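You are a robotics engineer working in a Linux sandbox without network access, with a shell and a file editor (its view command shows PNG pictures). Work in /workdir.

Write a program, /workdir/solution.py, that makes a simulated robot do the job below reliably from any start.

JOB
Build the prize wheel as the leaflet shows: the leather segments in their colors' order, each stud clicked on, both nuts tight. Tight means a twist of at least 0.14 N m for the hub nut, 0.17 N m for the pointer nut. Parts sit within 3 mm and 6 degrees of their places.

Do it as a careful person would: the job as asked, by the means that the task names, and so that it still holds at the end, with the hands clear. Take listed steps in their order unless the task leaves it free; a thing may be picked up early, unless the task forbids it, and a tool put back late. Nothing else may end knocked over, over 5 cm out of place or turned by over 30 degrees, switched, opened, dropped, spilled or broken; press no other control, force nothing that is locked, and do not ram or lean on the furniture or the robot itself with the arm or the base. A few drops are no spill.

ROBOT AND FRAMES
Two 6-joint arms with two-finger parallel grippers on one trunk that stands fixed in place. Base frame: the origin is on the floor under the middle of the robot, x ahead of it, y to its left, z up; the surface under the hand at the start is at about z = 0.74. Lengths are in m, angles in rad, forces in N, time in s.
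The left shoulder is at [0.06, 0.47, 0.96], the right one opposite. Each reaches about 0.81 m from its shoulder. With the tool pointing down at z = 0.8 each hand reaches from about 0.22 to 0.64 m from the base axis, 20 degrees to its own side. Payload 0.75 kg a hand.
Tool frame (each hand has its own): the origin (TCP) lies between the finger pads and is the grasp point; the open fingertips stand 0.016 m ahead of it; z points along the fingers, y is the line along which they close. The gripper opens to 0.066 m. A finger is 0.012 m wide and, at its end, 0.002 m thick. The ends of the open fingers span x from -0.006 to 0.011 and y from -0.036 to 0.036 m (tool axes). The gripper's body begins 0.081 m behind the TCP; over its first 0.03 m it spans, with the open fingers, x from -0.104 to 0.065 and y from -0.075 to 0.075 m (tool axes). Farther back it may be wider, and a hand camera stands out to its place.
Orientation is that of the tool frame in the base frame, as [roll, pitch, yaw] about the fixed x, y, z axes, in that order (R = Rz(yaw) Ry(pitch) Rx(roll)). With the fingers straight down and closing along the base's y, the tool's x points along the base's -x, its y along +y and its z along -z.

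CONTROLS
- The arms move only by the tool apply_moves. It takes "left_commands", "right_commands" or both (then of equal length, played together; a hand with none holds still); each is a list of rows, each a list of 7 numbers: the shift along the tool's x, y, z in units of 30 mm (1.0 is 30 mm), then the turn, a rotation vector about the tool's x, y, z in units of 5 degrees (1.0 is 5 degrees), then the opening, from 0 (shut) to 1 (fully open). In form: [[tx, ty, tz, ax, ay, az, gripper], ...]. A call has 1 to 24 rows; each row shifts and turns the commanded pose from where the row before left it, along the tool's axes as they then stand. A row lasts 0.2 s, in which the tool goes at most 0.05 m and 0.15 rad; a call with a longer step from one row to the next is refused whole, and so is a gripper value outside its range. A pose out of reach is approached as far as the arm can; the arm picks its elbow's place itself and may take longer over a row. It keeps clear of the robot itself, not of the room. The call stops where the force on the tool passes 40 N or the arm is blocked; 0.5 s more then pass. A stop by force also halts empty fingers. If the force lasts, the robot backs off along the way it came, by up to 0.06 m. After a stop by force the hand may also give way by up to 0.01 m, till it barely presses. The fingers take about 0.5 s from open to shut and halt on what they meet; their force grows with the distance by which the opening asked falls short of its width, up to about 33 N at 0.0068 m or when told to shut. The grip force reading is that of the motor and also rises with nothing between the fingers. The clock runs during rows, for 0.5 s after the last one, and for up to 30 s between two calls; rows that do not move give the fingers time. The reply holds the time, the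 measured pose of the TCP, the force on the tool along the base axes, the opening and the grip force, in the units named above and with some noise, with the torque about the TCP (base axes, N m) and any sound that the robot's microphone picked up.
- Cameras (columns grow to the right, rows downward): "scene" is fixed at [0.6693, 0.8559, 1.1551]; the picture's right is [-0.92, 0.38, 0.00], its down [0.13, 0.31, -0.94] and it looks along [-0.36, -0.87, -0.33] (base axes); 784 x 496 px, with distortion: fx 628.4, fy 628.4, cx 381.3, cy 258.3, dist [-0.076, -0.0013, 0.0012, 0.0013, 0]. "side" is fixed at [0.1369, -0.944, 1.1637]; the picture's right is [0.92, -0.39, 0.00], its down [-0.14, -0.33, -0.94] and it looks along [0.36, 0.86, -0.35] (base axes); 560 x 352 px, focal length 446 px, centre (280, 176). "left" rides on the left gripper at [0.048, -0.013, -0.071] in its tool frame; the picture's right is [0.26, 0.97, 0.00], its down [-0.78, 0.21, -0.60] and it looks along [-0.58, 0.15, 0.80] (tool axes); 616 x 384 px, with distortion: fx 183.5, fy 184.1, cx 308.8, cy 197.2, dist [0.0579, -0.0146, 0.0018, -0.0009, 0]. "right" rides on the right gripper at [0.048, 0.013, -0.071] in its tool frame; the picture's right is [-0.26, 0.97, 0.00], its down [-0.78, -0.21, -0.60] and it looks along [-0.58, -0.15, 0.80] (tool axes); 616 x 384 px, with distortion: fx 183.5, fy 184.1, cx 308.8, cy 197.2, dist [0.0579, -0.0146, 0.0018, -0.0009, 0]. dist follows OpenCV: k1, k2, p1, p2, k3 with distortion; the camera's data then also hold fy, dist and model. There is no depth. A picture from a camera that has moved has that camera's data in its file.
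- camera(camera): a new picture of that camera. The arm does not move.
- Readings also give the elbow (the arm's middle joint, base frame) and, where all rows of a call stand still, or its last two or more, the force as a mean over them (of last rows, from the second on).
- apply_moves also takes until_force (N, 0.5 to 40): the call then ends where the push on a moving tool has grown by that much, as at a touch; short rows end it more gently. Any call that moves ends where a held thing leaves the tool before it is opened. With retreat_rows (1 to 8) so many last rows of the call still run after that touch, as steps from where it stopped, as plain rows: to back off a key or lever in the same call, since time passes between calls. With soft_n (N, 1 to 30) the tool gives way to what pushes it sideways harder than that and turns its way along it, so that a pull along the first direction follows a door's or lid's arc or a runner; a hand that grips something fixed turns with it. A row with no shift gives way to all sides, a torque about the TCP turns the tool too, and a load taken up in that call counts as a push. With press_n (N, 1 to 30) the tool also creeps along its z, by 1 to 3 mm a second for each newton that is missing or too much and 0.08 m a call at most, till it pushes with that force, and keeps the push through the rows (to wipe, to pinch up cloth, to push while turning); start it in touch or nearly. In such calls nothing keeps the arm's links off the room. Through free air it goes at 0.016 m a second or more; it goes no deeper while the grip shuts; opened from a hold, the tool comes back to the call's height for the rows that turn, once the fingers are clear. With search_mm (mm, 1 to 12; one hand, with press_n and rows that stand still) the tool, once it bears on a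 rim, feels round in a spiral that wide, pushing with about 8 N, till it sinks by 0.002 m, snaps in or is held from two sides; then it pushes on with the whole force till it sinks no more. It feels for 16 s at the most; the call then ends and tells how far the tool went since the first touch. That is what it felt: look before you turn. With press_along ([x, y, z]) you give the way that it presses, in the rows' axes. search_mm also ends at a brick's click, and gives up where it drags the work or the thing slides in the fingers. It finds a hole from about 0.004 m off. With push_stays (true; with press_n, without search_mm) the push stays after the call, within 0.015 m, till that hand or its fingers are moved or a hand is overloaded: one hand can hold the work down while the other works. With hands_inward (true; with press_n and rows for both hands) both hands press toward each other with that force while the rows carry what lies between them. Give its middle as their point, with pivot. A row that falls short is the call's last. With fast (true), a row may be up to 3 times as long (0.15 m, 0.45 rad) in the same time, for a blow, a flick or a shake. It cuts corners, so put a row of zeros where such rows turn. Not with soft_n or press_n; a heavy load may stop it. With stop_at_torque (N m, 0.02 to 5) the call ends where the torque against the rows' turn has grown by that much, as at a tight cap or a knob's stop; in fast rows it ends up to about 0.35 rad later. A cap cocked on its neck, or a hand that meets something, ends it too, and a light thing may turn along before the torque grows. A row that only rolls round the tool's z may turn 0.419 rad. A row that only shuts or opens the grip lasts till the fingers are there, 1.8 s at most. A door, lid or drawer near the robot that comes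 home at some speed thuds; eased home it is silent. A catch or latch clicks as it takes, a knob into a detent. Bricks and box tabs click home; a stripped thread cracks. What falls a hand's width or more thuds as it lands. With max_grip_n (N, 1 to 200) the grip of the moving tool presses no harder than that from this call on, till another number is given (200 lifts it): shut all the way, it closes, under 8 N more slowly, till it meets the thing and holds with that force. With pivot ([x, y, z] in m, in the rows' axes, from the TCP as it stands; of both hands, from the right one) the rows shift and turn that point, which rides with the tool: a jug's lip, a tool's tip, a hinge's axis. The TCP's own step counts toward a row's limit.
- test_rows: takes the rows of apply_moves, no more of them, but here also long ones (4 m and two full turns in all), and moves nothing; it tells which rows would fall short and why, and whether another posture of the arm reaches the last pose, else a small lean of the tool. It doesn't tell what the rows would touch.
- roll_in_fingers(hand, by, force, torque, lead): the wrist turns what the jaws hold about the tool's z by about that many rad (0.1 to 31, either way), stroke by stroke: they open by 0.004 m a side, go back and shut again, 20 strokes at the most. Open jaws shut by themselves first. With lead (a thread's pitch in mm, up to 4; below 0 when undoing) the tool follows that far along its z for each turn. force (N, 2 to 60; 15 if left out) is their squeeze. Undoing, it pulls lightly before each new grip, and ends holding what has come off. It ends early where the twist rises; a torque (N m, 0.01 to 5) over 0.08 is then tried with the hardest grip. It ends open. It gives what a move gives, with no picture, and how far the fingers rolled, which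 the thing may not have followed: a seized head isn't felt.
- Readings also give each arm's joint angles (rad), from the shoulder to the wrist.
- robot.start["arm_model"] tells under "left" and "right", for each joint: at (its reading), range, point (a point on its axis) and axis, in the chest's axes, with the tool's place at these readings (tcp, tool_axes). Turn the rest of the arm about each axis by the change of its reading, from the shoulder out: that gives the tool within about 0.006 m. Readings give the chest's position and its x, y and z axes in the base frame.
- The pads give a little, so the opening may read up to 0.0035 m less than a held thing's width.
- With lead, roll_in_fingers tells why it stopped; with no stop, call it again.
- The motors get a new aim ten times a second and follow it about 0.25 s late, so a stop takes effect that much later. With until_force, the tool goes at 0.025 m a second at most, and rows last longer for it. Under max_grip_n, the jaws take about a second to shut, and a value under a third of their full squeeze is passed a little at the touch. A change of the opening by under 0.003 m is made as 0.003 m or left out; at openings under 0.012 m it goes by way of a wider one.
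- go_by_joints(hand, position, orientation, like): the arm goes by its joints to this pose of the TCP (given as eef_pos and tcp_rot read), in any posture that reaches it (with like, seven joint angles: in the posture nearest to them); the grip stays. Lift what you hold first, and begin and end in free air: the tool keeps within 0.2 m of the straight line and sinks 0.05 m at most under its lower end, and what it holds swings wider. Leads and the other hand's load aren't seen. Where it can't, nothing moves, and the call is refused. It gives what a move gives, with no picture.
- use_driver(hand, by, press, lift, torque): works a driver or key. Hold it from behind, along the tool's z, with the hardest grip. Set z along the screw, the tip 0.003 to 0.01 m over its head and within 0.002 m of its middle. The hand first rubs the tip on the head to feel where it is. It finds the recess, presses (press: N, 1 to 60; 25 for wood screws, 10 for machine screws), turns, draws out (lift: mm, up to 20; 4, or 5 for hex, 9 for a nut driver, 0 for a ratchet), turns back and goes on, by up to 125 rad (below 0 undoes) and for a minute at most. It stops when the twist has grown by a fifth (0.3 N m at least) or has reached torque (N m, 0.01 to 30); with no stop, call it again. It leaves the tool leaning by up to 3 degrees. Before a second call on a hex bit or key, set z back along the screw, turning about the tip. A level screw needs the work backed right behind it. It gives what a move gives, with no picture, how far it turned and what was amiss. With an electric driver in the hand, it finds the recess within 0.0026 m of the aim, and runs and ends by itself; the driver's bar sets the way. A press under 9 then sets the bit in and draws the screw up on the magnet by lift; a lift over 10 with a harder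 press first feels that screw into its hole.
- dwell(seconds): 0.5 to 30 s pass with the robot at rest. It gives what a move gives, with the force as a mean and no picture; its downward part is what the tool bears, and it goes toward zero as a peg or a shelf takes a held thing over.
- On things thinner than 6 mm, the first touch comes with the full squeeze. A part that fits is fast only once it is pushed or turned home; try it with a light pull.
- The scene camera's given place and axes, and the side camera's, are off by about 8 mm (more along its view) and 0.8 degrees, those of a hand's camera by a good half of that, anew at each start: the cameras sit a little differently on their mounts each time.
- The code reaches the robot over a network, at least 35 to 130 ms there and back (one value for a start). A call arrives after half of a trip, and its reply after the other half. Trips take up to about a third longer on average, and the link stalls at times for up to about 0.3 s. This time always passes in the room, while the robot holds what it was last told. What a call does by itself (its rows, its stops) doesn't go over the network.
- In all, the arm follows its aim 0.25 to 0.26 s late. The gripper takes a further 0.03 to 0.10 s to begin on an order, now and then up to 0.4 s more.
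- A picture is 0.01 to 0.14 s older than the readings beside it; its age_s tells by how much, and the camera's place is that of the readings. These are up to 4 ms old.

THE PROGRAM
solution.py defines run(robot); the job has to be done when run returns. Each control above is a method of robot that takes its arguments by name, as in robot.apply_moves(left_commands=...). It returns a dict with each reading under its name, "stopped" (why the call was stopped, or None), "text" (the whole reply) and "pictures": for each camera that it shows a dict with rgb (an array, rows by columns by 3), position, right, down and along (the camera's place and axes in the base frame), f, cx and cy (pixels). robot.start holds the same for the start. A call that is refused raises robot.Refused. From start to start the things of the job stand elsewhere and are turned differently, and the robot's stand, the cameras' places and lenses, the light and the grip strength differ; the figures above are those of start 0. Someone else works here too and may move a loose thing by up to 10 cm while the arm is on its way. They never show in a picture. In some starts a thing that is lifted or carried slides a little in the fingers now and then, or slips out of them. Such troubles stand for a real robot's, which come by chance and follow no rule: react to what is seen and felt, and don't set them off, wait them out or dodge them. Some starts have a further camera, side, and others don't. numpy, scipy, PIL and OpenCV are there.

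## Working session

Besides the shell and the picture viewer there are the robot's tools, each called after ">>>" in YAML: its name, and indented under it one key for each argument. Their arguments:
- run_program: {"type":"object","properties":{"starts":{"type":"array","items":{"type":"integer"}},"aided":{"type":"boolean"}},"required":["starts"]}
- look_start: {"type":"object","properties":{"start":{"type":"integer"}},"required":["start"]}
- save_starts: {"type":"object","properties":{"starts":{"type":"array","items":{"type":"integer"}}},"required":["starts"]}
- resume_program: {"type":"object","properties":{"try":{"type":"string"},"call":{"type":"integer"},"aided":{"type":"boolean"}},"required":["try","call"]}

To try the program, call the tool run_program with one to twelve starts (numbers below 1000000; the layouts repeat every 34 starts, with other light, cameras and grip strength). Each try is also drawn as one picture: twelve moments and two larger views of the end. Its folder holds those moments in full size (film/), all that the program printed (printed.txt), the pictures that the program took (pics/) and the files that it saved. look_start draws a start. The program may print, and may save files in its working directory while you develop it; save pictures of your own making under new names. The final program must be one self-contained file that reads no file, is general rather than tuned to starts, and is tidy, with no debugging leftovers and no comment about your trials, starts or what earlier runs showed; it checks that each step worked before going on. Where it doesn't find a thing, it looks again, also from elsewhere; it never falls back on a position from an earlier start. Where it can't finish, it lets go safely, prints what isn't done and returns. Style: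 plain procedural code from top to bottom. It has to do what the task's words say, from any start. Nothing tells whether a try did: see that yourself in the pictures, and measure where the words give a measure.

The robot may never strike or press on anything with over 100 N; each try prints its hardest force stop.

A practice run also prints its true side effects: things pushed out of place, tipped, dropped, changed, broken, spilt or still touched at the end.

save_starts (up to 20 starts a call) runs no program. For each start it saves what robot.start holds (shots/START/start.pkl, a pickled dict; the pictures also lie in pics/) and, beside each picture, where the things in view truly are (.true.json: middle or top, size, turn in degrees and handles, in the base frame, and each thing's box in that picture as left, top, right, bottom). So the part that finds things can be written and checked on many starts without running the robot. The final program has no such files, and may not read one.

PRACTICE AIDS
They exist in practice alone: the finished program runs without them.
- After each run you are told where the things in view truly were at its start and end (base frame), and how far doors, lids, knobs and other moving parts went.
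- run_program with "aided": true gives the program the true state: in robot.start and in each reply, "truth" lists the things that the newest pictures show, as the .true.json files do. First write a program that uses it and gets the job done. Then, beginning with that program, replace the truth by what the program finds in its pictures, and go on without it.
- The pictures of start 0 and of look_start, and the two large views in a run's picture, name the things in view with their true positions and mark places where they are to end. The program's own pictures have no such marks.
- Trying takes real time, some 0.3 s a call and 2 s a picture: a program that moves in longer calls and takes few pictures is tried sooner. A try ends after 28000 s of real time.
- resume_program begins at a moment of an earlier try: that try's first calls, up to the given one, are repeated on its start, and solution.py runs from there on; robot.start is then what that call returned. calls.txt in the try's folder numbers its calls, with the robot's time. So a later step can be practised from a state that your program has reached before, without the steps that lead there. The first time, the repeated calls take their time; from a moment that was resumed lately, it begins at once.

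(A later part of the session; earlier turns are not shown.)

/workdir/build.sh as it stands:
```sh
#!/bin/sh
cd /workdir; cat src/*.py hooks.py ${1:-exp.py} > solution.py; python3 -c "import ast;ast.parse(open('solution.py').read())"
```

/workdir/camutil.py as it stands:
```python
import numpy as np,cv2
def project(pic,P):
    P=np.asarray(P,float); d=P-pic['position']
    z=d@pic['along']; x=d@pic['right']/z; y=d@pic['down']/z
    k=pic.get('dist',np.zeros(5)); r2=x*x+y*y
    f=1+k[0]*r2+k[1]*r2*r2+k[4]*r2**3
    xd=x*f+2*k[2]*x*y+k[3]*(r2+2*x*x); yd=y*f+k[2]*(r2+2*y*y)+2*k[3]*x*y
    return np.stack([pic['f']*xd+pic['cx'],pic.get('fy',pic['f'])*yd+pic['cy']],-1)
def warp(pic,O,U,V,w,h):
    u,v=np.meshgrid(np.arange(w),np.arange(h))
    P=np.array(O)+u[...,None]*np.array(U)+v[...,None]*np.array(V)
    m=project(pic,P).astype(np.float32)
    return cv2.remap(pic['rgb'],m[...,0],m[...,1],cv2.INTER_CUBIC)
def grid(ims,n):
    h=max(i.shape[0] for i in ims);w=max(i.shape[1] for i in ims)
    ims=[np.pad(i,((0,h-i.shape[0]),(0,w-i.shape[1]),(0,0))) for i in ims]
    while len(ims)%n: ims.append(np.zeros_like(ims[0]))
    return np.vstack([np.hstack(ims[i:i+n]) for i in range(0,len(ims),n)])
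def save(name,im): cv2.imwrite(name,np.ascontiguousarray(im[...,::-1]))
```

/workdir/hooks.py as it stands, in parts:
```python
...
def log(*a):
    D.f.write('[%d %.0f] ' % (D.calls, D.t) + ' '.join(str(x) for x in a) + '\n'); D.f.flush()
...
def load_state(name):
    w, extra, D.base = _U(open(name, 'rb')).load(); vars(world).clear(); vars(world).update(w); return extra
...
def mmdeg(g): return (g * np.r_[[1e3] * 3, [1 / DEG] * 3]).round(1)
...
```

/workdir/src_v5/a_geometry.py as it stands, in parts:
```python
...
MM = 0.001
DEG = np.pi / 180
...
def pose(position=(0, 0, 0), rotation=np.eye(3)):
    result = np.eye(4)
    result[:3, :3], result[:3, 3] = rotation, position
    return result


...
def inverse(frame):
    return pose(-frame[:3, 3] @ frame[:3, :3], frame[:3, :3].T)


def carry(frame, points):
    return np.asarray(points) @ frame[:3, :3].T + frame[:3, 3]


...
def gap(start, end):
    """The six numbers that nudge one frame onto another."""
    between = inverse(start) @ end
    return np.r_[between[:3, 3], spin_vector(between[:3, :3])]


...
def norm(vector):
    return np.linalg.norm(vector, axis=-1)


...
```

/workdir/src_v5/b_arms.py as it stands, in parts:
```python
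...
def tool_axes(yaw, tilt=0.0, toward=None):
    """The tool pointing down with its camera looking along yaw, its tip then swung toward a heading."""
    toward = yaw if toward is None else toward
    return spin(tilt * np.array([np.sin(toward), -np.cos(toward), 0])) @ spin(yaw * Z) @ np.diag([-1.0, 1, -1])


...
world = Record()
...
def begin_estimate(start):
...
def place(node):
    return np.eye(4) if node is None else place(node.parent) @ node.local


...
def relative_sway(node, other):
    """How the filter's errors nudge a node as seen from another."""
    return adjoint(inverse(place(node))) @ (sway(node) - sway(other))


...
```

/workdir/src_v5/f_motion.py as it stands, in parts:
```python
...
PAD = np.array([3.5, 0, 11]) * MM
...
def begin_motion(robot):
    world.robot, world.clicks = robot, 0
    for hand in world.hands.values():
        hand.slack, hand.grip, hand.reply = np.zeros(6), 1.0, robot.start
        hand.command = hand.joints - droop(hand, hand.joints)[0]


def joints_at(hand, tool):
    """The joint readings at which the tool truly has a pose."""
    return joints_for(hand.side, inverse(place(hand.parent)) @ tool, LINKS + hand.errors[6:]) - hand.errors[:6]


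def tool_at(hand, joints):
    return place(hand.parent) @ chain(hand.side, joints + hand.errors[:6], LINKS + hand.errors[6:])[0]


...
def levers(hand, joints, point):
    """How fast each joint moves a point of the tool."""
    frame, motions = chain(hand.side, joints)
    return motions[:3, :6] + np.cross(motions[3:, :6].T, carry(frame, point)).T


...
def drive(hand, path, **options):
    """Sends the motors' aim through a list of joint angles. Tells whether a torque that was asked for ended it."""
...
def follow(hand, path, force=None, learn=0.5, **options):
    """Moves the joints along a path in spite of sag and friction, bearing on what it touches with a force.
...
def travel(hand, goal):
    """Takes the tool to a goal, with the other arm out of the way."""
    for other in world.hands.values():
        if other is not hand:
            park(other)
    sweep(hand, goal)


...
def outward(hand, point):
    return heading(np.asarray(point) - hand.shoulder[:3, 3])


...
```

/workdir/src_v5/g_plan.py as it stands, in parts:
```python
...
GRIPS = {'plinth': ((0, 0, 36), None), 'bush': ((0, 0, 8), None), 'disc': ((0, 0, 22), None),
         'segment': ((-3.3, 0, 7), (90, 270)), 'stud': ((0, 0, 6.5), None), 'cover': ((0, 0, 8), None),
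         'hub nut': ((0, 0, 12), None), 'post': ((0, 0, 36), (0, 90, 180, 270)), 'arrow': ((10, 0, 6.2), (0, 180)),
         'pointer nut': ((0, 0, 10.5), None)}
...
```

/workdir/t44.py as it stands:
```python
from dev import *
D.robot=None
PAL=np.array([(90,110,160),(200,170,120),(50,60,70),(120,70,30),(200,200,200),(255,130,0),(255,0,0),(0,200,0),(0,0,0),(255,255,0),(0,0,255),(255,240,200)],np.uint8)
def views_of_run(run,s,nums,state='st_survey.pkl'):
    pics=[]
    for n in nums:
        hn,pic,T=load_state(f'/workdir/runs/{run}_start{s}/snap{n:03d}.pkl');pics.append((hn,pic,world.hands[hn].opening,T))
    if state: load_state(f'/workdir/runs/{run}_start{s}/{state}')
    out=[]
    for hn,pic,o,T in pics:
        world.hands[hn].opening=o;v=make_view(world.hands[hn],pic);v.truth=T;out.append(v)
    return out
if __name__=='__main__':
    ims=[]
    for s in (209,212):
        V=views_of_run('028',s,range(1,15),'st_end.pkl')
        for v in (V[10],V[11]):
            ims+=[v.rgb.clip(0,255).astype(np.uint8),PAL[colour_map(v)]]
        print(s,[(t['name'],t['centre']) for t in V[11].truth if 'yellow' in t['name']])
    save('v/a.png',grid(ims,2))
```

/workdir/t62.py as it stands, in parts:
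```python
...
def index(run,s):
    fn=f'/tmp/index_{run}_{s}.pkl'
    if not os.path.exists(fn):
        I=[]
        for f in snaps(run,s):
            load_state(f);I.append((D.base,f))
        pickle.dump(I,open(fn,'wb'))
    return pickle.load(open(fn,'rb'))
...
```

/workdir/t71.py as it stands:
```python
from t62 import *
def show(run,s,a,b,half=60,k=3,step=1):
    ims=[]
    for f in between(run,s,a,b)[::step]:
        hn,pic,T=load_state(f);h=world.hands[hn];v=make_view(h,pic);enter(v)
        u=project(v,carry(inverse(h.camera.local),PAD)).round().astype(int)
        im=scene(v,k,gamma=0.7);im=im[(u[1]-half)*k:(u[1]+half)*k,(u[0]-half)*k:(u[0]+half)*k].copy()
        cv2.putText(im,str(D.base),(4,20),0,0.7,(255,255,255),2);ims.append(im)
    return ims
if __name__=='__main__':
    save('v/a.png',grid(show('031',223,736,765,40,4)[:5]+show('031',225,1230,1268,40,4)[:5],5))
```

```bash
cd /workdir && cat runs/032_start225/log.txt; grep -o "apply_moves" runs/032_start225/calls.txt | wc -l; sed -n 3,6p runs/032_start225/calls.txt | cut -c1-300
```

```text
[2 7] joints [ 0.992  0.885  0.723  0.     1.272 -0.   ] ways [ 1  1  1  1 -1  1] run [ 0.004  0.008  0.008  0.003 -0.003  0.004]
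[8 19] 0 A 
 [[  2.3   1.6  -2.6  -5.9   6.5  -4.5   4.2  -2.8  -3. ]
 [  2.    3.6  -4.4  -9.4   7.2  -1.4  10.8  -8.  -10.2]
 [ -0.    4.4  -7.7  -5.6  -3.3  29.7   5.5  12.6  -0.2]
 [  0.2   4.   -5.2  -6.1  -3.8  22.6   7.4   6.9  -8.1]
 [  1.5   1.   -1.1  -5.1   5.3  -7.    6.6  -5.5  -0.9]
 [  0.1   2.7  -5.2  -4.7   2.7  10.3   6.8   1.2  -1.5]]
[14 35] 0 B 
 [[ -0.3   1.   -2.2  -2.9  -5.7  18.2   7.4  12.7  -0.1]
 [  1.3   1.9  -1.9  -5.5   2.4   0.9   6.2  -2.6  -3.1]
 [  2.    0.7  -2.   -4.8  10.2 -13.6   4.5  -8.2  -3.9]
 [  1.7   0.7  -2.2  -4.9   7.9  -8.3   6.   -4.2  -2.5]
 [  0.9  -0.7  -2.6  -1.7  14.1 -19.    3.1  -9.7   1.5]
 [  1.5   1.1  -5.9  -4.9  15.3 -11.3   6.   -6.8  -2.5]]
[20 56] 0 C 
 [[  0.1   0.7  -4.3  -1.2   5.2   3.4   1.2   2.8   1.5]
 [  1.2  -0.2  -2.7  -3.1  11.2 -12.9   5.   -5.5   1.5]
 [  1.8   0.3  -4.3  -4.1  14.8 -15.    4.3  -7.    0.7]
 [  0.9  -1.2  -1.5  -2.3  12.9 -19.8   6.4  -8.7  -3.9]
 [  1.6   0.8  -3.   -4.   20.6 -31.5   3.4 -24.7   0.2]
 [  1.    1.2  -2.3  -3.5  13.3 -19.7   3.3 -18.2   0.7]]
[26 66] 0 D 
 [[  3.6  -0.1   3.   -5.6  10.4 -29.4   2.6 -16.8  -7.9]
 [  0.6   0.2   1.2  -1.    3.  -10.1   0.2  -8.9  -2.9]
 [  1.7  -1.1   1.6  -2.   11.8 -27.7   2.2 -15.7  -2.4]
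 [  2.6   0.4   2.9  -4.6   5.1 -19.2   2.4 -12.9  -6.9]
 [  3.4  -0.6   2.   -4.9  17.9 -41.1   2.9 -25.   -5.4]
 [  3.3   2.   -2.8  -7.2  11.1 -12.9   3.   -8.6  -5.7]]
[27 69] dwell [ 2.73   1.675 -3.495]
[28 71] dwell [ 2.53   1.475 -3.695]
[28 71] time: 71.3
left_eef_pos: [0.4026, -0.0486, 0.8963]
left_tcp_rot: [-3.14, 0.253, 2.15]
left_ft_force: [-6.4, 10.6, -0.7]
left_mean force: [-6.56, 10.93, -0.12]
left_wrist_torque: [-0.02, -0.1, -0.11]
left_grip_width: 0.0659
left_grasp_force: 0.0
left_joint angles: [0.986, 0.899, 0.0, 0.707, 0.003, 1.283, -0.007]
left_elbow: [0.2099, 0.2431, 1.1002]
right_eef_pos: [0.2798, -0.4988, 0.9789]
right_tcp_rot: [-3.14, 0.003, 3.134]
right_ft_force: [0.8, -0.5, 0.9]
right_mean force: [0.97, 0.25, -0.22]
right_wrist_torque: [-0.02, 0.01, -0.02]
right_grip_width: 0.0659
right_grasp_force: 0.0
right_joint angles: [-0.129, -0.421, 0.0, 2.26, -0.002, 1.3, -0.122]
right_elbow: [-0.0079, -0.4609, 1.2581]
chest position: [-0.0001, 0.0001, 0.9599]
chest axes: [[1.0, 0.0, 0.0], [0.0, 1.0, 0.0], [0.0, 0.0, 1.0]] {'left_eef_pos': [0.4026, -0.0486, 0.8963], 'left_tcp_rot': [-3.14, 0.253, 2.15], 'left_ft_force': [-6.4, 10.6, -0.7], 'left_mean force': [-6.56, 10.93, -0.12], 'left_wrist_torque': [-0.02, -0.1, -0.11], 'left_grip_width': 0.0659, 'left_grasp_force': 0.0, 'left_joint angles': [0.986, 0.899, 0.0, 0.707, 0.003, 1.283, -0.007], 'left_elbow': [0.2099, 0.2431, 1.1002]}
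[29 74] joints [ 0.574  0.298  1.795 -0.     1.049  0.   ] ways [ 1  1  1  1 -1  1] run [ 0.005  0.005  0.008  0.003 -0.003  0.004]
[35 87] 1 A 
 [[  1.9  -2.7  -0.    1.1   7.4 -11.5   4.1  -2.1   0.7]
 [  3.   -2.2  -1.   -1.2   9.9 -11.6   4.2   2.3  -8.6]
 [  2.6  -3.   -1.7  -0.   13.6 -14.7   6.4  -1.1  -4.5]
 [  2.7  -2.9  -2.    0.1  15.3 -16.2   5.3  -2.9  -2.8]
 [  3.2  -3.3   0.1  -0.4  11.3 -18.    6.4  -4.7  -1.9]
 [  1.7  -2.3  -1.1  -0.4  11.3 -13.5   6.4  -5.1  -1.9]]
[41 102] 1 B 
 [[  2.6  -2.4   0.   -0.3   9.9 -15.4   4.1  -5.5   1.4]
 [  2.7  -3.7   0.7   2.3   9.9 -18.1   4.1  -6.2  -0.1]
 [  2.9  -3.2   0.2   0.8  13.5 -21.8   4.1 -11.3   2.5]
 [  2.5  -3.5   0.6   3.1  10.4 -18.5   1.8  -8.1   1.9]
 [  2.8  -5.3   0.3   5.4  15.5 -25.4   4.1 -11.9   5.1]
 [  2.9  -3.5   1.    1.6  11.9 -22.3   4.1 -12.5  -3.7]]
[47 122] 1 C 
 [[  3.7  -2.9  -0.2  -1.2  14.8 -22.3   5.3  -9.5  -2.1]
 [  3.4  -2.9   0.1  -1.3  12.4 -19.8   6.4  -7.4  -5.7]
 [  2.1  -2.4  -1.4   0.2  17.5 -21.9   4.1 -15.5  -0.1]
 [  2.7  -2.8  -0.6  -0.7  13.1 -18.2   6.4  -7.1  -4.2]
 [  2.8  -2.6  -0.6  -1.2  14.2 -19.8   6.4  -9.7  -4.7]
 [  1.8  -2.5   0.4   0.9  11.7 -19.8   4.1 -15.1  -2.4]]
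[53 129] 1 D 
 [[  2.4  -3.1   2.1   2.9   8.3 -21.    0.7 -14.7  -0.7]
 [  1.6  -0.1  -0.1  -2.7   6.4  -9.6   1.8  -7.2  -5.9]
 [  2.8  -2.4   2.3   0.9   9.  -22.8   0.7 -17.8  -2.7]
 [  3.2  -3.1   1.4   2.3  11.3 -23.   -0.5 -13.7  -2.7]
 [  3.8  -1.1   1.7  -3.6  10.3 -22.6   1.8 -16.3  -9.7]
 [  5.3  -1.    2.2  -6.7  10.7 -25.1   4.1 -14.5 -14. ]]
[54 132] dwell [ 4.47  -0.806  1.007]
[55 134] dwell [ 4.061 -0.799  0.611]
[55 134] time: 134.3
left_eef_pos: [0.4041, 0.2492, 0.8806]
left_tcp_rot: [-3.138, -0.003, 2.562]
left_ft_force: [0.3, 0.9, 2.8]
left_mean force: [0.65, 0.39, 2.92]
left_wrist_torque: [0.1, 0.05, -0.11]
left_grip_width: 0.0659
left_grasp_force: 0.0
left_joint angles: [0.569, 0.311, 0.0, 1.773, 0.005, 1.063, -0.014]
left_elbow: [0.1846, 0.3901, 1.228]
right_eef_pos: [0.2797, -0.4989, 0.9791]
right_tcp_rot: [-3.14, 0.003, 3.134]
right_ft_force: [-0.5, -0.7, 1.1]
right_mean force: [0.12, 0.01, 0.07]
right_wrist_torque: [-0.02, 0.0, 0.0]
right_grip_width: 0.0659
right_grasp_force: 0.0
right_joint angles: [-0.131, -0.422, 0.0, 2.26, -0.002, 1.3, -0.124]
right_elbow: [-0.0079, -0.4609, 1.2581]
chest position: [-0.0001, 0.0001, 0.9599]
chest axes: [[1.0, 0.0, 0.0], [0.0, 1.0, 0.0], [0.0, 0.0, 1.0]] {'left_eef_pos': [0.4041, 0.2492, 0.8806], 'left_tcp_rot': [-3.138, -0.003, 2.562], 'left_ft_force': [0.3, 0.9, 2.8], 'left_mean force': [0.65, 0.39, 2.92], 'left_wrist_torque': [0.1, 0.05, -0.11], 'left_grip_width': 0.0659, 'left_grasp_force': 0.0, 'left_joint angles': [0.569, 0.311, 0.0, 1.773, 0.005, 1.063, -0.014], 'left_elbow': [0.1846, 0.3901, 1.228]}
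[55 134] END 0 pics 69 s real
51
3 8.8 s apply_moves
4 10.9 s apply_moves
5 12.9 s apply_moves
6 15.0 s apply_moves
```

```bash
cd /workdir && cat > exp.py <<'E'
def experiment(robot):
    begin_estimate(robot.start); begin_motion(robot)
    hand = world.hands['left']; out = {}
    for where, (point, tilt) in enumerate((((0.40, 0.25, 0.93), 0),)):
        goal = pose(point, tool_axes(outward(hand, point), tilt * DEG))
        for name, step, rows, n in (('zero', 0, 1, 5), ('0.5', 0.5, 1, 10), ('2', 2, 1, 10), ('5', 5, 1, 8), ('5in5', 1, 5, 8), ('10in2', 5, 2, 6), ('2+still', 2, -4, 8)):
            travel(hand, goal)
            joints = joints_at(hand, goal); way = joints_at(hand, pose([0.006, -0.006, -0.01]) @ goal) - joints
            way /= norm(levers(hand, joints, PAD) @ way) * 1e3
            follow(hand, [joints + way * k for k in (-5, -5, 0, 5)], learn=0)
            R = []
            for k in range(n):
                q = hand.command
                drive(hand, [q + way * step * (i + 1) for i in range(rows)] if rows > 0 else [q + way * step] * -rows)
                R.append(np.r_[(carry(place(hand), PAD) - carry(tool_at(hand, hand.command), PAD)) * 1e3, (hand.joints - hand.command) * 1e3])
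            R = np.array(R); log(where, name, 'sd diff', np.diff(R, axis=0).std(0).round(2), '\n', R.round(1))
E
./build.sh
```

```text
(no output)
```

>>> run_program:
  starts: [225]

```text
start 225: the program ran to its end; ended at 86 s after 70 calls; force stops 0; side effects: none; picture: runs/033_start225/film.png
truly, at the start (base frame, m): wheel plinth middle [0.478, 0.04, 0.8], turned -90.0 degrees; nylon bush middle [0.402, 0.265, 0.76], turned -90.0 degrees; wheel disc middle [0.54, 0.35, 0.769], turned -90.0 degrees; red leather segment middle [0.58, -0.131, 0.759], turned 122.0 degrees; cream leather segment middle [0.528, -0.259, 0.759], turned -156.0 degrees; blue leather segment middle [0.481, -0.145, 0.759], turned 0.0 degrees; yellow leather segment middle [0.513, -0.369, 0.759], turned 110.0 degrees; black leather segment middle [0.64, -0.295, 0.759], turned 31.0 degrees; green leather segment middle [0.338, -0.155, 0.759], turned 22.0 degrees; hub cover middle [0.48, 0.198, 0.761], turned -90.0 degrees; pointer post middle [0.408, 0.198, 0.782], turned -90.0 degrees; pointer arrow middle [0.574, 0.199, 0.757], turned -46.0 degrees; dome stud middle [0.307, 0.257, 0.747], turned -90.0 degrees; dome stud middle [0.414, 0.468, 0.747], turned -25.0 degrees; dome stud middle [0.453, 0.487, 0.748], turned 82.0 degrees; dome stud middle [0.327, 0.311, 0.759], turned -128.0 degrees
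truly, at the end (base frame, m): wheel plinth middle [0.478, 0.04, 0.8], turned -90.0 degrees; nylon bush middle [0.402, 0.265, 0.76], turned -90.0 degrees; wheel disc middle [0.54, 0.35, 0.769], turned -90.0 degrees; red leather segment middle [0.58, -0.131, 0.759], turned 122.0 degrees; cream leather segment middle [0.528, -0.259, 0.759], turned -156.0 degrees; blue leather segment middle [0.481, -0.145, 0.759], turned 0.0 degrees; yellow leather segment middle [0.513, -0.369, 0.759], turned 110.0 degrees; black leather segment middle [0.64, -0.295, 0.759], turned 31.0 degrees; green leather segment middle [0.338, -0.155, 0.759], turned 22.0 degrees; hub cover middle [0.48, 0.198, 0.761], turned -90.0 degrees; pointer post middle [0.408, 0.198, 0.782], turned -90.0 degrees; pointer arrow middle [0.574, 0.199, 0.757], turned -46.0 degrees; dome stud middle [0.307, 0.257, 0.747], turned -90.0 degrees; dome stud middle [0.414, 0.468, 0.747], turned -25.0 degrees; dome stud middle [0.453, 0.487, 0.748], turned 82.0 degrees; dome stud middle [0.327, 0.311, 0.759], turned -128.0 degrees
calls 70 pics 0 real 60
```

```bash
cd /workdir && cat runs/033_start225/log.txt
```

```text
[8 12] 0 zero sd diff [0.07 0.04 0.04 0.06 0.29 0.29 0.   0.06 0.06] 
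 [[-3.1  3.9 -6.3 -5.1  8.2 10.4  2.6  5.3 -9.3]
 [-3.   3.8 -6.2 -5.   8.5  9.6  2.6  5.8 -9.2]
 [-2.9  3.7 -6.1 -4.9  8.8  8.8  2.6  6.3 -9.2]
 [-2.7  3.5 -6.1 -4.8  9.6  7.6  2.6  6.7 -9. ]
 [-2.7  3.4 -6.  -4.6  9.7  7.2  2.6  7.1 -8.8]]
[20 24] 0 0.5 sd diff [0.28 0.3  0.51 0.41 1.54 1.42 0.02 1.02 1.23] 
 [[ -3.8   4.3  -6.6  -4.1  -2.8  27.7   0.8 -15.   -5. ]
 [ -3.9   4.5  -6.4  -4.2  -3.6  28.2   0.8 -14.7  -5.1]
 [ -3.7   4.4  -7.4  -4.4  -0.3  27.1   0.9 -14.9  -5.3]
 [ -3.1   4.   -6.6  -4.4  -0.5  24.3   0.8 -13.8  -5.3]
 [ -3.3   4.2  -6.3  -4.4  -1.7  24.9   0.8 -13.4  -5.3]
 [ -3.5   4.2  -5.9  -4.3  -2.5  24.8   0.8 -12.4  -5.2]
 [ -3.4   4.1  -5.8  -4.2  -3.5  26.    0.8 -14.6  -3.1]
 [ -3.5   4.   -6.1  -3.7  -2.   24.9   0.8 -13.   -2.6]
 [ -3.7   4.5  -6.5  -4.6  -1.5  25.6   0.8 -12.2  -5.5]
 [ -3.2   4.   -6.8  -4.1   0.9  22.8   0.8 -11.9  -5. ]]
[32 35] 0 2 sd diff [0.28 0.24 0.31 0.55 1.33 1.75 0.01 1.45 0.56] 
 [[-4.1  2.5 -5.9 -1.8  3.2 16.6  4.6 -2.9  0.2]
 [-3.8  2.7 -6.5 -2.6  5.9 14.6  4.7 -1.6 -0.6]
 [-3.8  3.3 -6.4 -3.8  3.4 17.7  4.7 -4.3 -1.9]
 [-3.7  3.4 -6.2 -4.2  3.3 17.4  4.7 -3.8 -2.2]
 [-3.5  3.6 -6.5 -4.9  3.2 18.5  4.7 -5.7 -2.9]
 [-4.   3.7 -6.6 -4.3  2.7 19.7  4.7 -5.5 -2.3]
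 [-3.7  4.  -7.  -5.3  3.5 19.9  4.7 -6.6 -3.4]
 [-3.5  3.9 -7.  -5.4  4.3 18.9  4.7 -6.3 -3.5]
 [-3.2  4.3 -6.7 -6.5  3.8 18.5  4.7 -5.4 -4.6]
 [-2.7  4.2 -6.3 -6.8  5.  15.3  4.7 -3.4 -4.9]]
[42 45] 0 5 sd diff [0.41 0.57 0.89 1.2  1.78 2.36 0.01 1.91 1.08] 
 [[ -3.5   5.3  -6.8  -6.5   4.5  17.9   0.9  -0.4 -12.4]
 [ -2.5   5.5  -6.4  -8.2   5.7  14.6   0.9   0.6 -14.1]
 [ -2.2   4.9  -7.8  -7.1  10.   13.1   0.9  -1.2 -14.1]
 [ -2.1   4.5  -6.4  -6.4   8.7  10.    0.9   2.2 -13.4]
 [ -1.9   5.2  -6.2  -8.1   7.6  10.8   0.9   2.5 -15.1]
 [ -1.6   6.1  -6.6 -10.1   7.6  12.3   0.9   1.1 -17.1]
 [ -2.1   6.7  -7.6 -10.4   7.6  15.8   0.9  -1.5 -16.5]
 [ -1.9   6.4  -6.9 -10.1   7.1  14.    0.9  -0.2 -17.1]]
[52 62] 0 5in5 sd diff [0.69 0.73 0.6  1.21 3.22 4.2  0.91 1.68 1.59] 
 [[ -3.2   3.9  -6.7  -5.    7.4  13.2   3.    1.3  -0.7]
 [ -3.7   5.   -6.7  -7.6   5.1  16.7   5.2   1.1  -4.1]
 [ -3.2   5.4  -7.9  -9.1   8.   16.4   5.2  -0.6  -5.7]
 [ -1.9   4.5  -7.6  -8.9  12.6   8.3   5.3   2.9  -7.5]
 [ -2.6   5.5  -7.7  -9.3   9.3  13.5   4.2   1.   -6.6]
 [ -3.    6.4  -6.8 -10.4   5.3  16.6   4.2   1.   -7.7]
 [ -2.7   5.9  -7.3  -9.8   8.2  13.7   4.2   1.9  -7.2]
 [ -3.2   5.6  -7.   -8.6   7.1  14.3   4.2   2.3  -6. ]]
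[60 71] 0 10in2 sd diff [0.82 0.79 0.61 1.72 2.59 3.83 0.03 2.83 2.19] 
 [[-5.2  4.9 -4.7 -2.4 -0.2 17.4 -0.9  6.8 -5.3]
 [-5.6  4.5 -5.7 -1.  -0.4 21.3 -1.   1.  -1.8]
 [-6.5  5.6 -5.6 -2.  -3.1 25.2 -1.   1.8 -2.8]
 [-5.1  6.3 -5.6 -5.  -1.9 23.5 -1.   0.4 -5.6]
 [-4.8  5.2 -6.3 -3.3  3.4 17.8 -1.   2.8 -3.9]
 [-5.5  5.5 -7.8 -2.7  4.9 20.9 -1.   0.2 -3.3]]
[70 86] 0 2+still sd diff [0.5  0.36 0.6  0.12 2.51 2.2  0.3  1.79 0.67] 
 [[ -2.2   5.2  -8.4  -6.1   8.   18.5  -3.4  -7.6  -6.3]
 [ -1.7   4.5  -8.3  -5.7   9.   16.6  -2.6  -8.6  -4.3]
 [ -1.9   4.6  -8.4  -5.5   8.5  17.5  -2.6  -9.   -4. ]
 [ -2.5   4.9  -7.4  -5.3   4.1  20.6  -2.6  -9.8  -3.9]
 [ -1.9   4.5  -8.7  -5.3   7.8  19.5  -2.6 -12.4  -3.9]
 [ -2.7   5.   -8.5  -5.1   6.1  21.4  -2.6 -10.6  -3.7]
 [ -2.4   4.7  -8.5  -4.9   8.7  17.6  -2.6  -7.4  -3.5]
 [ -2.3   4.6  -8.4  -4.9   9.1  16.7  -2.6  -6.9  -3.5]]
[70 86] END 0 pics 60 s real
```

```bash
cd /workdir && cat > t73.py <<'E'
from t62 import *
import dev
for s in range(216,228):
    I=index('031',s);Y_={'left':[],'right':[]};cur=None
    for (c,f),(c2,f2) in zip(I,I[1:]):
        hn,pic,T=load_state(f2);h=world.hands[hn];th=h.held
        if not th: cur=None;continue
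        if cur is None: cur=0
        cur+=1
        if cur==2: Y_[hn].append('%s%.1f'%(th.kind[:2],carry(th.local,np.array(GRIPS[th.kind][0])*MM)[1]*1e3))
    load_state(I[15][1]);m0={n:h.camera.local.copy() for n,h in world.hands.items()}
    load_state(I[-1][1])
    for n,h in world.hands.items():
        rows=relative_sway(h.wobble,h.camera);sd=np.sqrt(np.diag(rows@world.covariance@rows.T))
        print(s,n[0],'mount drift',mmdeg(gap(inverse(m0[n]),inverse(h.camera.local))),'sd',mmdeg(sd)[:3],' '.join(Y_[n][:16]))
E
python3 t73.py; cat > t74.py <<'E'
from t71 import *
save('v/a.png',grid(show('031',223,722,736,75,3)[:4]+show('031',223,60,200,75,3)[:16:4],4))
E
python3 t74.py
```

```text
216 l mount drift [ 0.  -0.1 -0.1 -0.  -0.1 -0.1] sd [0.1 0.1 0.2] bu0.3 di0.2 st0.7 st0.5 st0.1 st0.6 st0.6 st0.7 st0.9 co0.8 hu0.5 po0.5 ar0.4 po0.2
216 r mount drift [ 0.4 -0.  -0.8  0.  -0.1 -0. ] sd [0.1 0.1 0.3] se-0.0 se-0.0 se0.0 se0.4 se0.2 se0.0 co-0.3 hu-0.0 po0.2 ar0.1 po0.0
217 l mount drift [ 0.  -0.1 -0.  -0.  -0.  -0.1] sd [0.1 0.1 0.3] bu0.4 di0.1 st0.5 st0.6 hu0.4 ar0.3 po0.3
217 r mount drift [ 0.3 -0.2 -0.6 -0.1 -0.1 -0.3] sd [0.1 0.1 0.3] se0.2 se0.1 se0.2 se0.2 se0.4 se0.2 st0.2 st0.2 st0.2 st0.1 co0.3 hu0.2 po0.3 ar0.2 po0.3
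218 l mount drift [ 0.8  0.3 -1.6  0.  -0.1  0.5] sd [0.1 0.  0.3] bu0.2 di0.0 st0.5 st0.2 st0.3 st0.5 st-0.0 hu0.2 ar-0.0 po0.1
218 r mount drift [ 0.2  0.1 -0.3 -0.  -0.1  0.1] sd [0.  0.  0.3] se0.0 se0.3 se0.1 se0.1 se0.1 se0.3 se0.2 st-0.1 st-0.1 st-0.2 st-0.2 st-0.3 st-0.2 co-0.1 hu-0.2 po-0.3
219 l mount drift [-0.2 -0.1  0.4 -0.   0.  -0.1] sd [0.1 0.1 0.3] bu0.7 di-0.0 st0.1 st0.3 st0.3 st0.3 st0.2 st0.3 co0.4 hu0.2 po0.2 ar0.3 po0.3
219 r mount drift [ 0.2  0.  -0.5  0.  -0.1  0. ] sd [0.1 0.1 0.3] se-0.0 se-0.1 se-0.1 se0.0 se-0.0 se-0.0 se0.2 st-0.3 st0.0 st-0.1 co-0.2 hu-0.3 po-0.2 ar0.0 po0.1
220 l mount drift [-0.2 -0.1  0.6 -0.1  0.  -0.1] sd [0.1 0.1 0.3] bu0.6 di0.1 st0.4 st0.4 st0.4 st0.4 st0.3 st0.2 co0.2 hu0.4 ar0.1 po0.3
220 r mount drift [ 0.4 -0.2 -1.  -0.1 -0.1 -0.3] sd [0.1 0.1 0.3] se0.4 se0.1 se0.3 se0.3 se0.5 se0.4 st0.2 co-0.0 hu0.0 po0.2 ar-0.0 po0.3
221 l mount drift [-0.3 -0.1  0.3 -0.1 -0.  -0.1] sd [0.1 0.  0.2] bu0.1 di0.2 st0.3 st0.3 st0.4 st0.2 st0.3 st0.6 st0.3 st0.4 st0.4 st0.4 st0.5 st0.5 st0.4 st0.5
221 r mount drift [ 0.2 -0.  -0.3 -0.  -0.1 -0. ] sd [0.1 0.1 0.3] se0.0 se-0.0 se0.1 se0.1 se0.1 se0.0 co-0.1 hu-0.2 po-0.0 ar0.1 po-0.0
222 l mount drift [-0.2  0.2  0.3  0.   0.1  0.2] sd [0.1 0.1 0.3] di0.0 st0.2 st0.5 hu-0.2 po-0.1
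222 r mount drift [ 0.1 -0.2 -0.3 -0.  -0.1 -0.2] sd [0.1 0.1 0.3] bu-0.1 se0.2 se0.2 se0.1 se0.2 se0.1 se0.2 st0.0 st-0.0 st0.1 st-0.0 st-0.0 co0.2 hu-0.0 po0.1 ar0.3
223 l mount drift [-0.3  0.3  0.6  0.   0.   0.2] sd [0.1 0.1 0.3] bu0.3 di0.0 st0.1 st0.0 st0.1 st-0.0 st-0.3 st-0.2 st-0.1 co-0.0 hu-0.2 ar-0.4 po-0.2
223 r mount drift [ 0.1 -0.2 -0.3 -0.1 -0.1 -0.1] sd [0.1 0.1 0.3] se0.3 se0.2 se0.0 se-0.0 se0.1 se0.1 st-0.3 st-0.2 st-0.2 st-0.1 st0.2 st0.1 st0.0 st-0.1 st-0.2 st-0.4
224 l mount drift [ 0.  -0.   0.1  0.1  0.2 -0. ] sd [0.1 0.1 0.4] di0.1 di-0.0 di0.0 di0.0 di-0.1 di0.0 di-0.0 di0.1 di0.0 di0.0 di-0.0 di0.0 di-0.0 di0.0 di0.0 di-0.0
224 r mount drift [ 0.1 -0.  -0.2 -0.  -0.  -0.1] sd [0.1 0.1 0.4] bu-0.2
225 l mount drift [-0.5 -0.   1.1 -0.1  0.  -0.1] sd [0.  0.  0.3] bu0.3 bu0.2 di0.2 st0.3 st0.3 st0.3 st0.1 st0.3 st0.4 st0.2 st0.1 st0.0 st0.4 st0.4 st0.5 st0.5
225 r mount drift [-0.5 -0.9  0.9 -0.2  0.1 -1. ] sd [0.1 0.1 0.4] se-1.4 se-1.6 se-1.4 se-1.3 se-1.2 se-1.1 se-0.7
226 l mount drift [-0.1 -0.   0.2 -0.  -0.  -0. ] sd [0.1 0.1 0.3] bu-0.0 di-0.0 st0.1 st-0.1 st0.2 st0.2 st0.2 st0.1 st0.2 co0.4 hu0.3 po0.0 ar-0.1 po0.2
226 r mount drift [ 0.2  0.1 -0.4  0.  -0.1  0.1] sd [0.1 0.1 0.3] se-0.2 se-0.0 se-0.1 se0.0 se0.1 se-2.4 se-0.1 co-0.2 hu-0.1 po-0.1 ar-0.1 po-0.2
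227 l mount drift [-0.3  0.1  0.9 -0.1  0.1  0. ] sd [0.1 0.1 0.3] bu0.0 di0.0 st0.3 st-0.0 st0.1 st0.3 st0.1 st0.5 st0.3 st0.2 st0.0 co0.3 hu0.1 ar0.1 po0.1
227 r mount drift [ 0.1 -0.  -0.2 -0.  -0.  -0.1] sd [0.1 0.1 0.4] se0.2 se-0.1 se0.1 se0.2 se0.1 se0.1 hu-0.1 po0.1 ar0.1 po0.0
```

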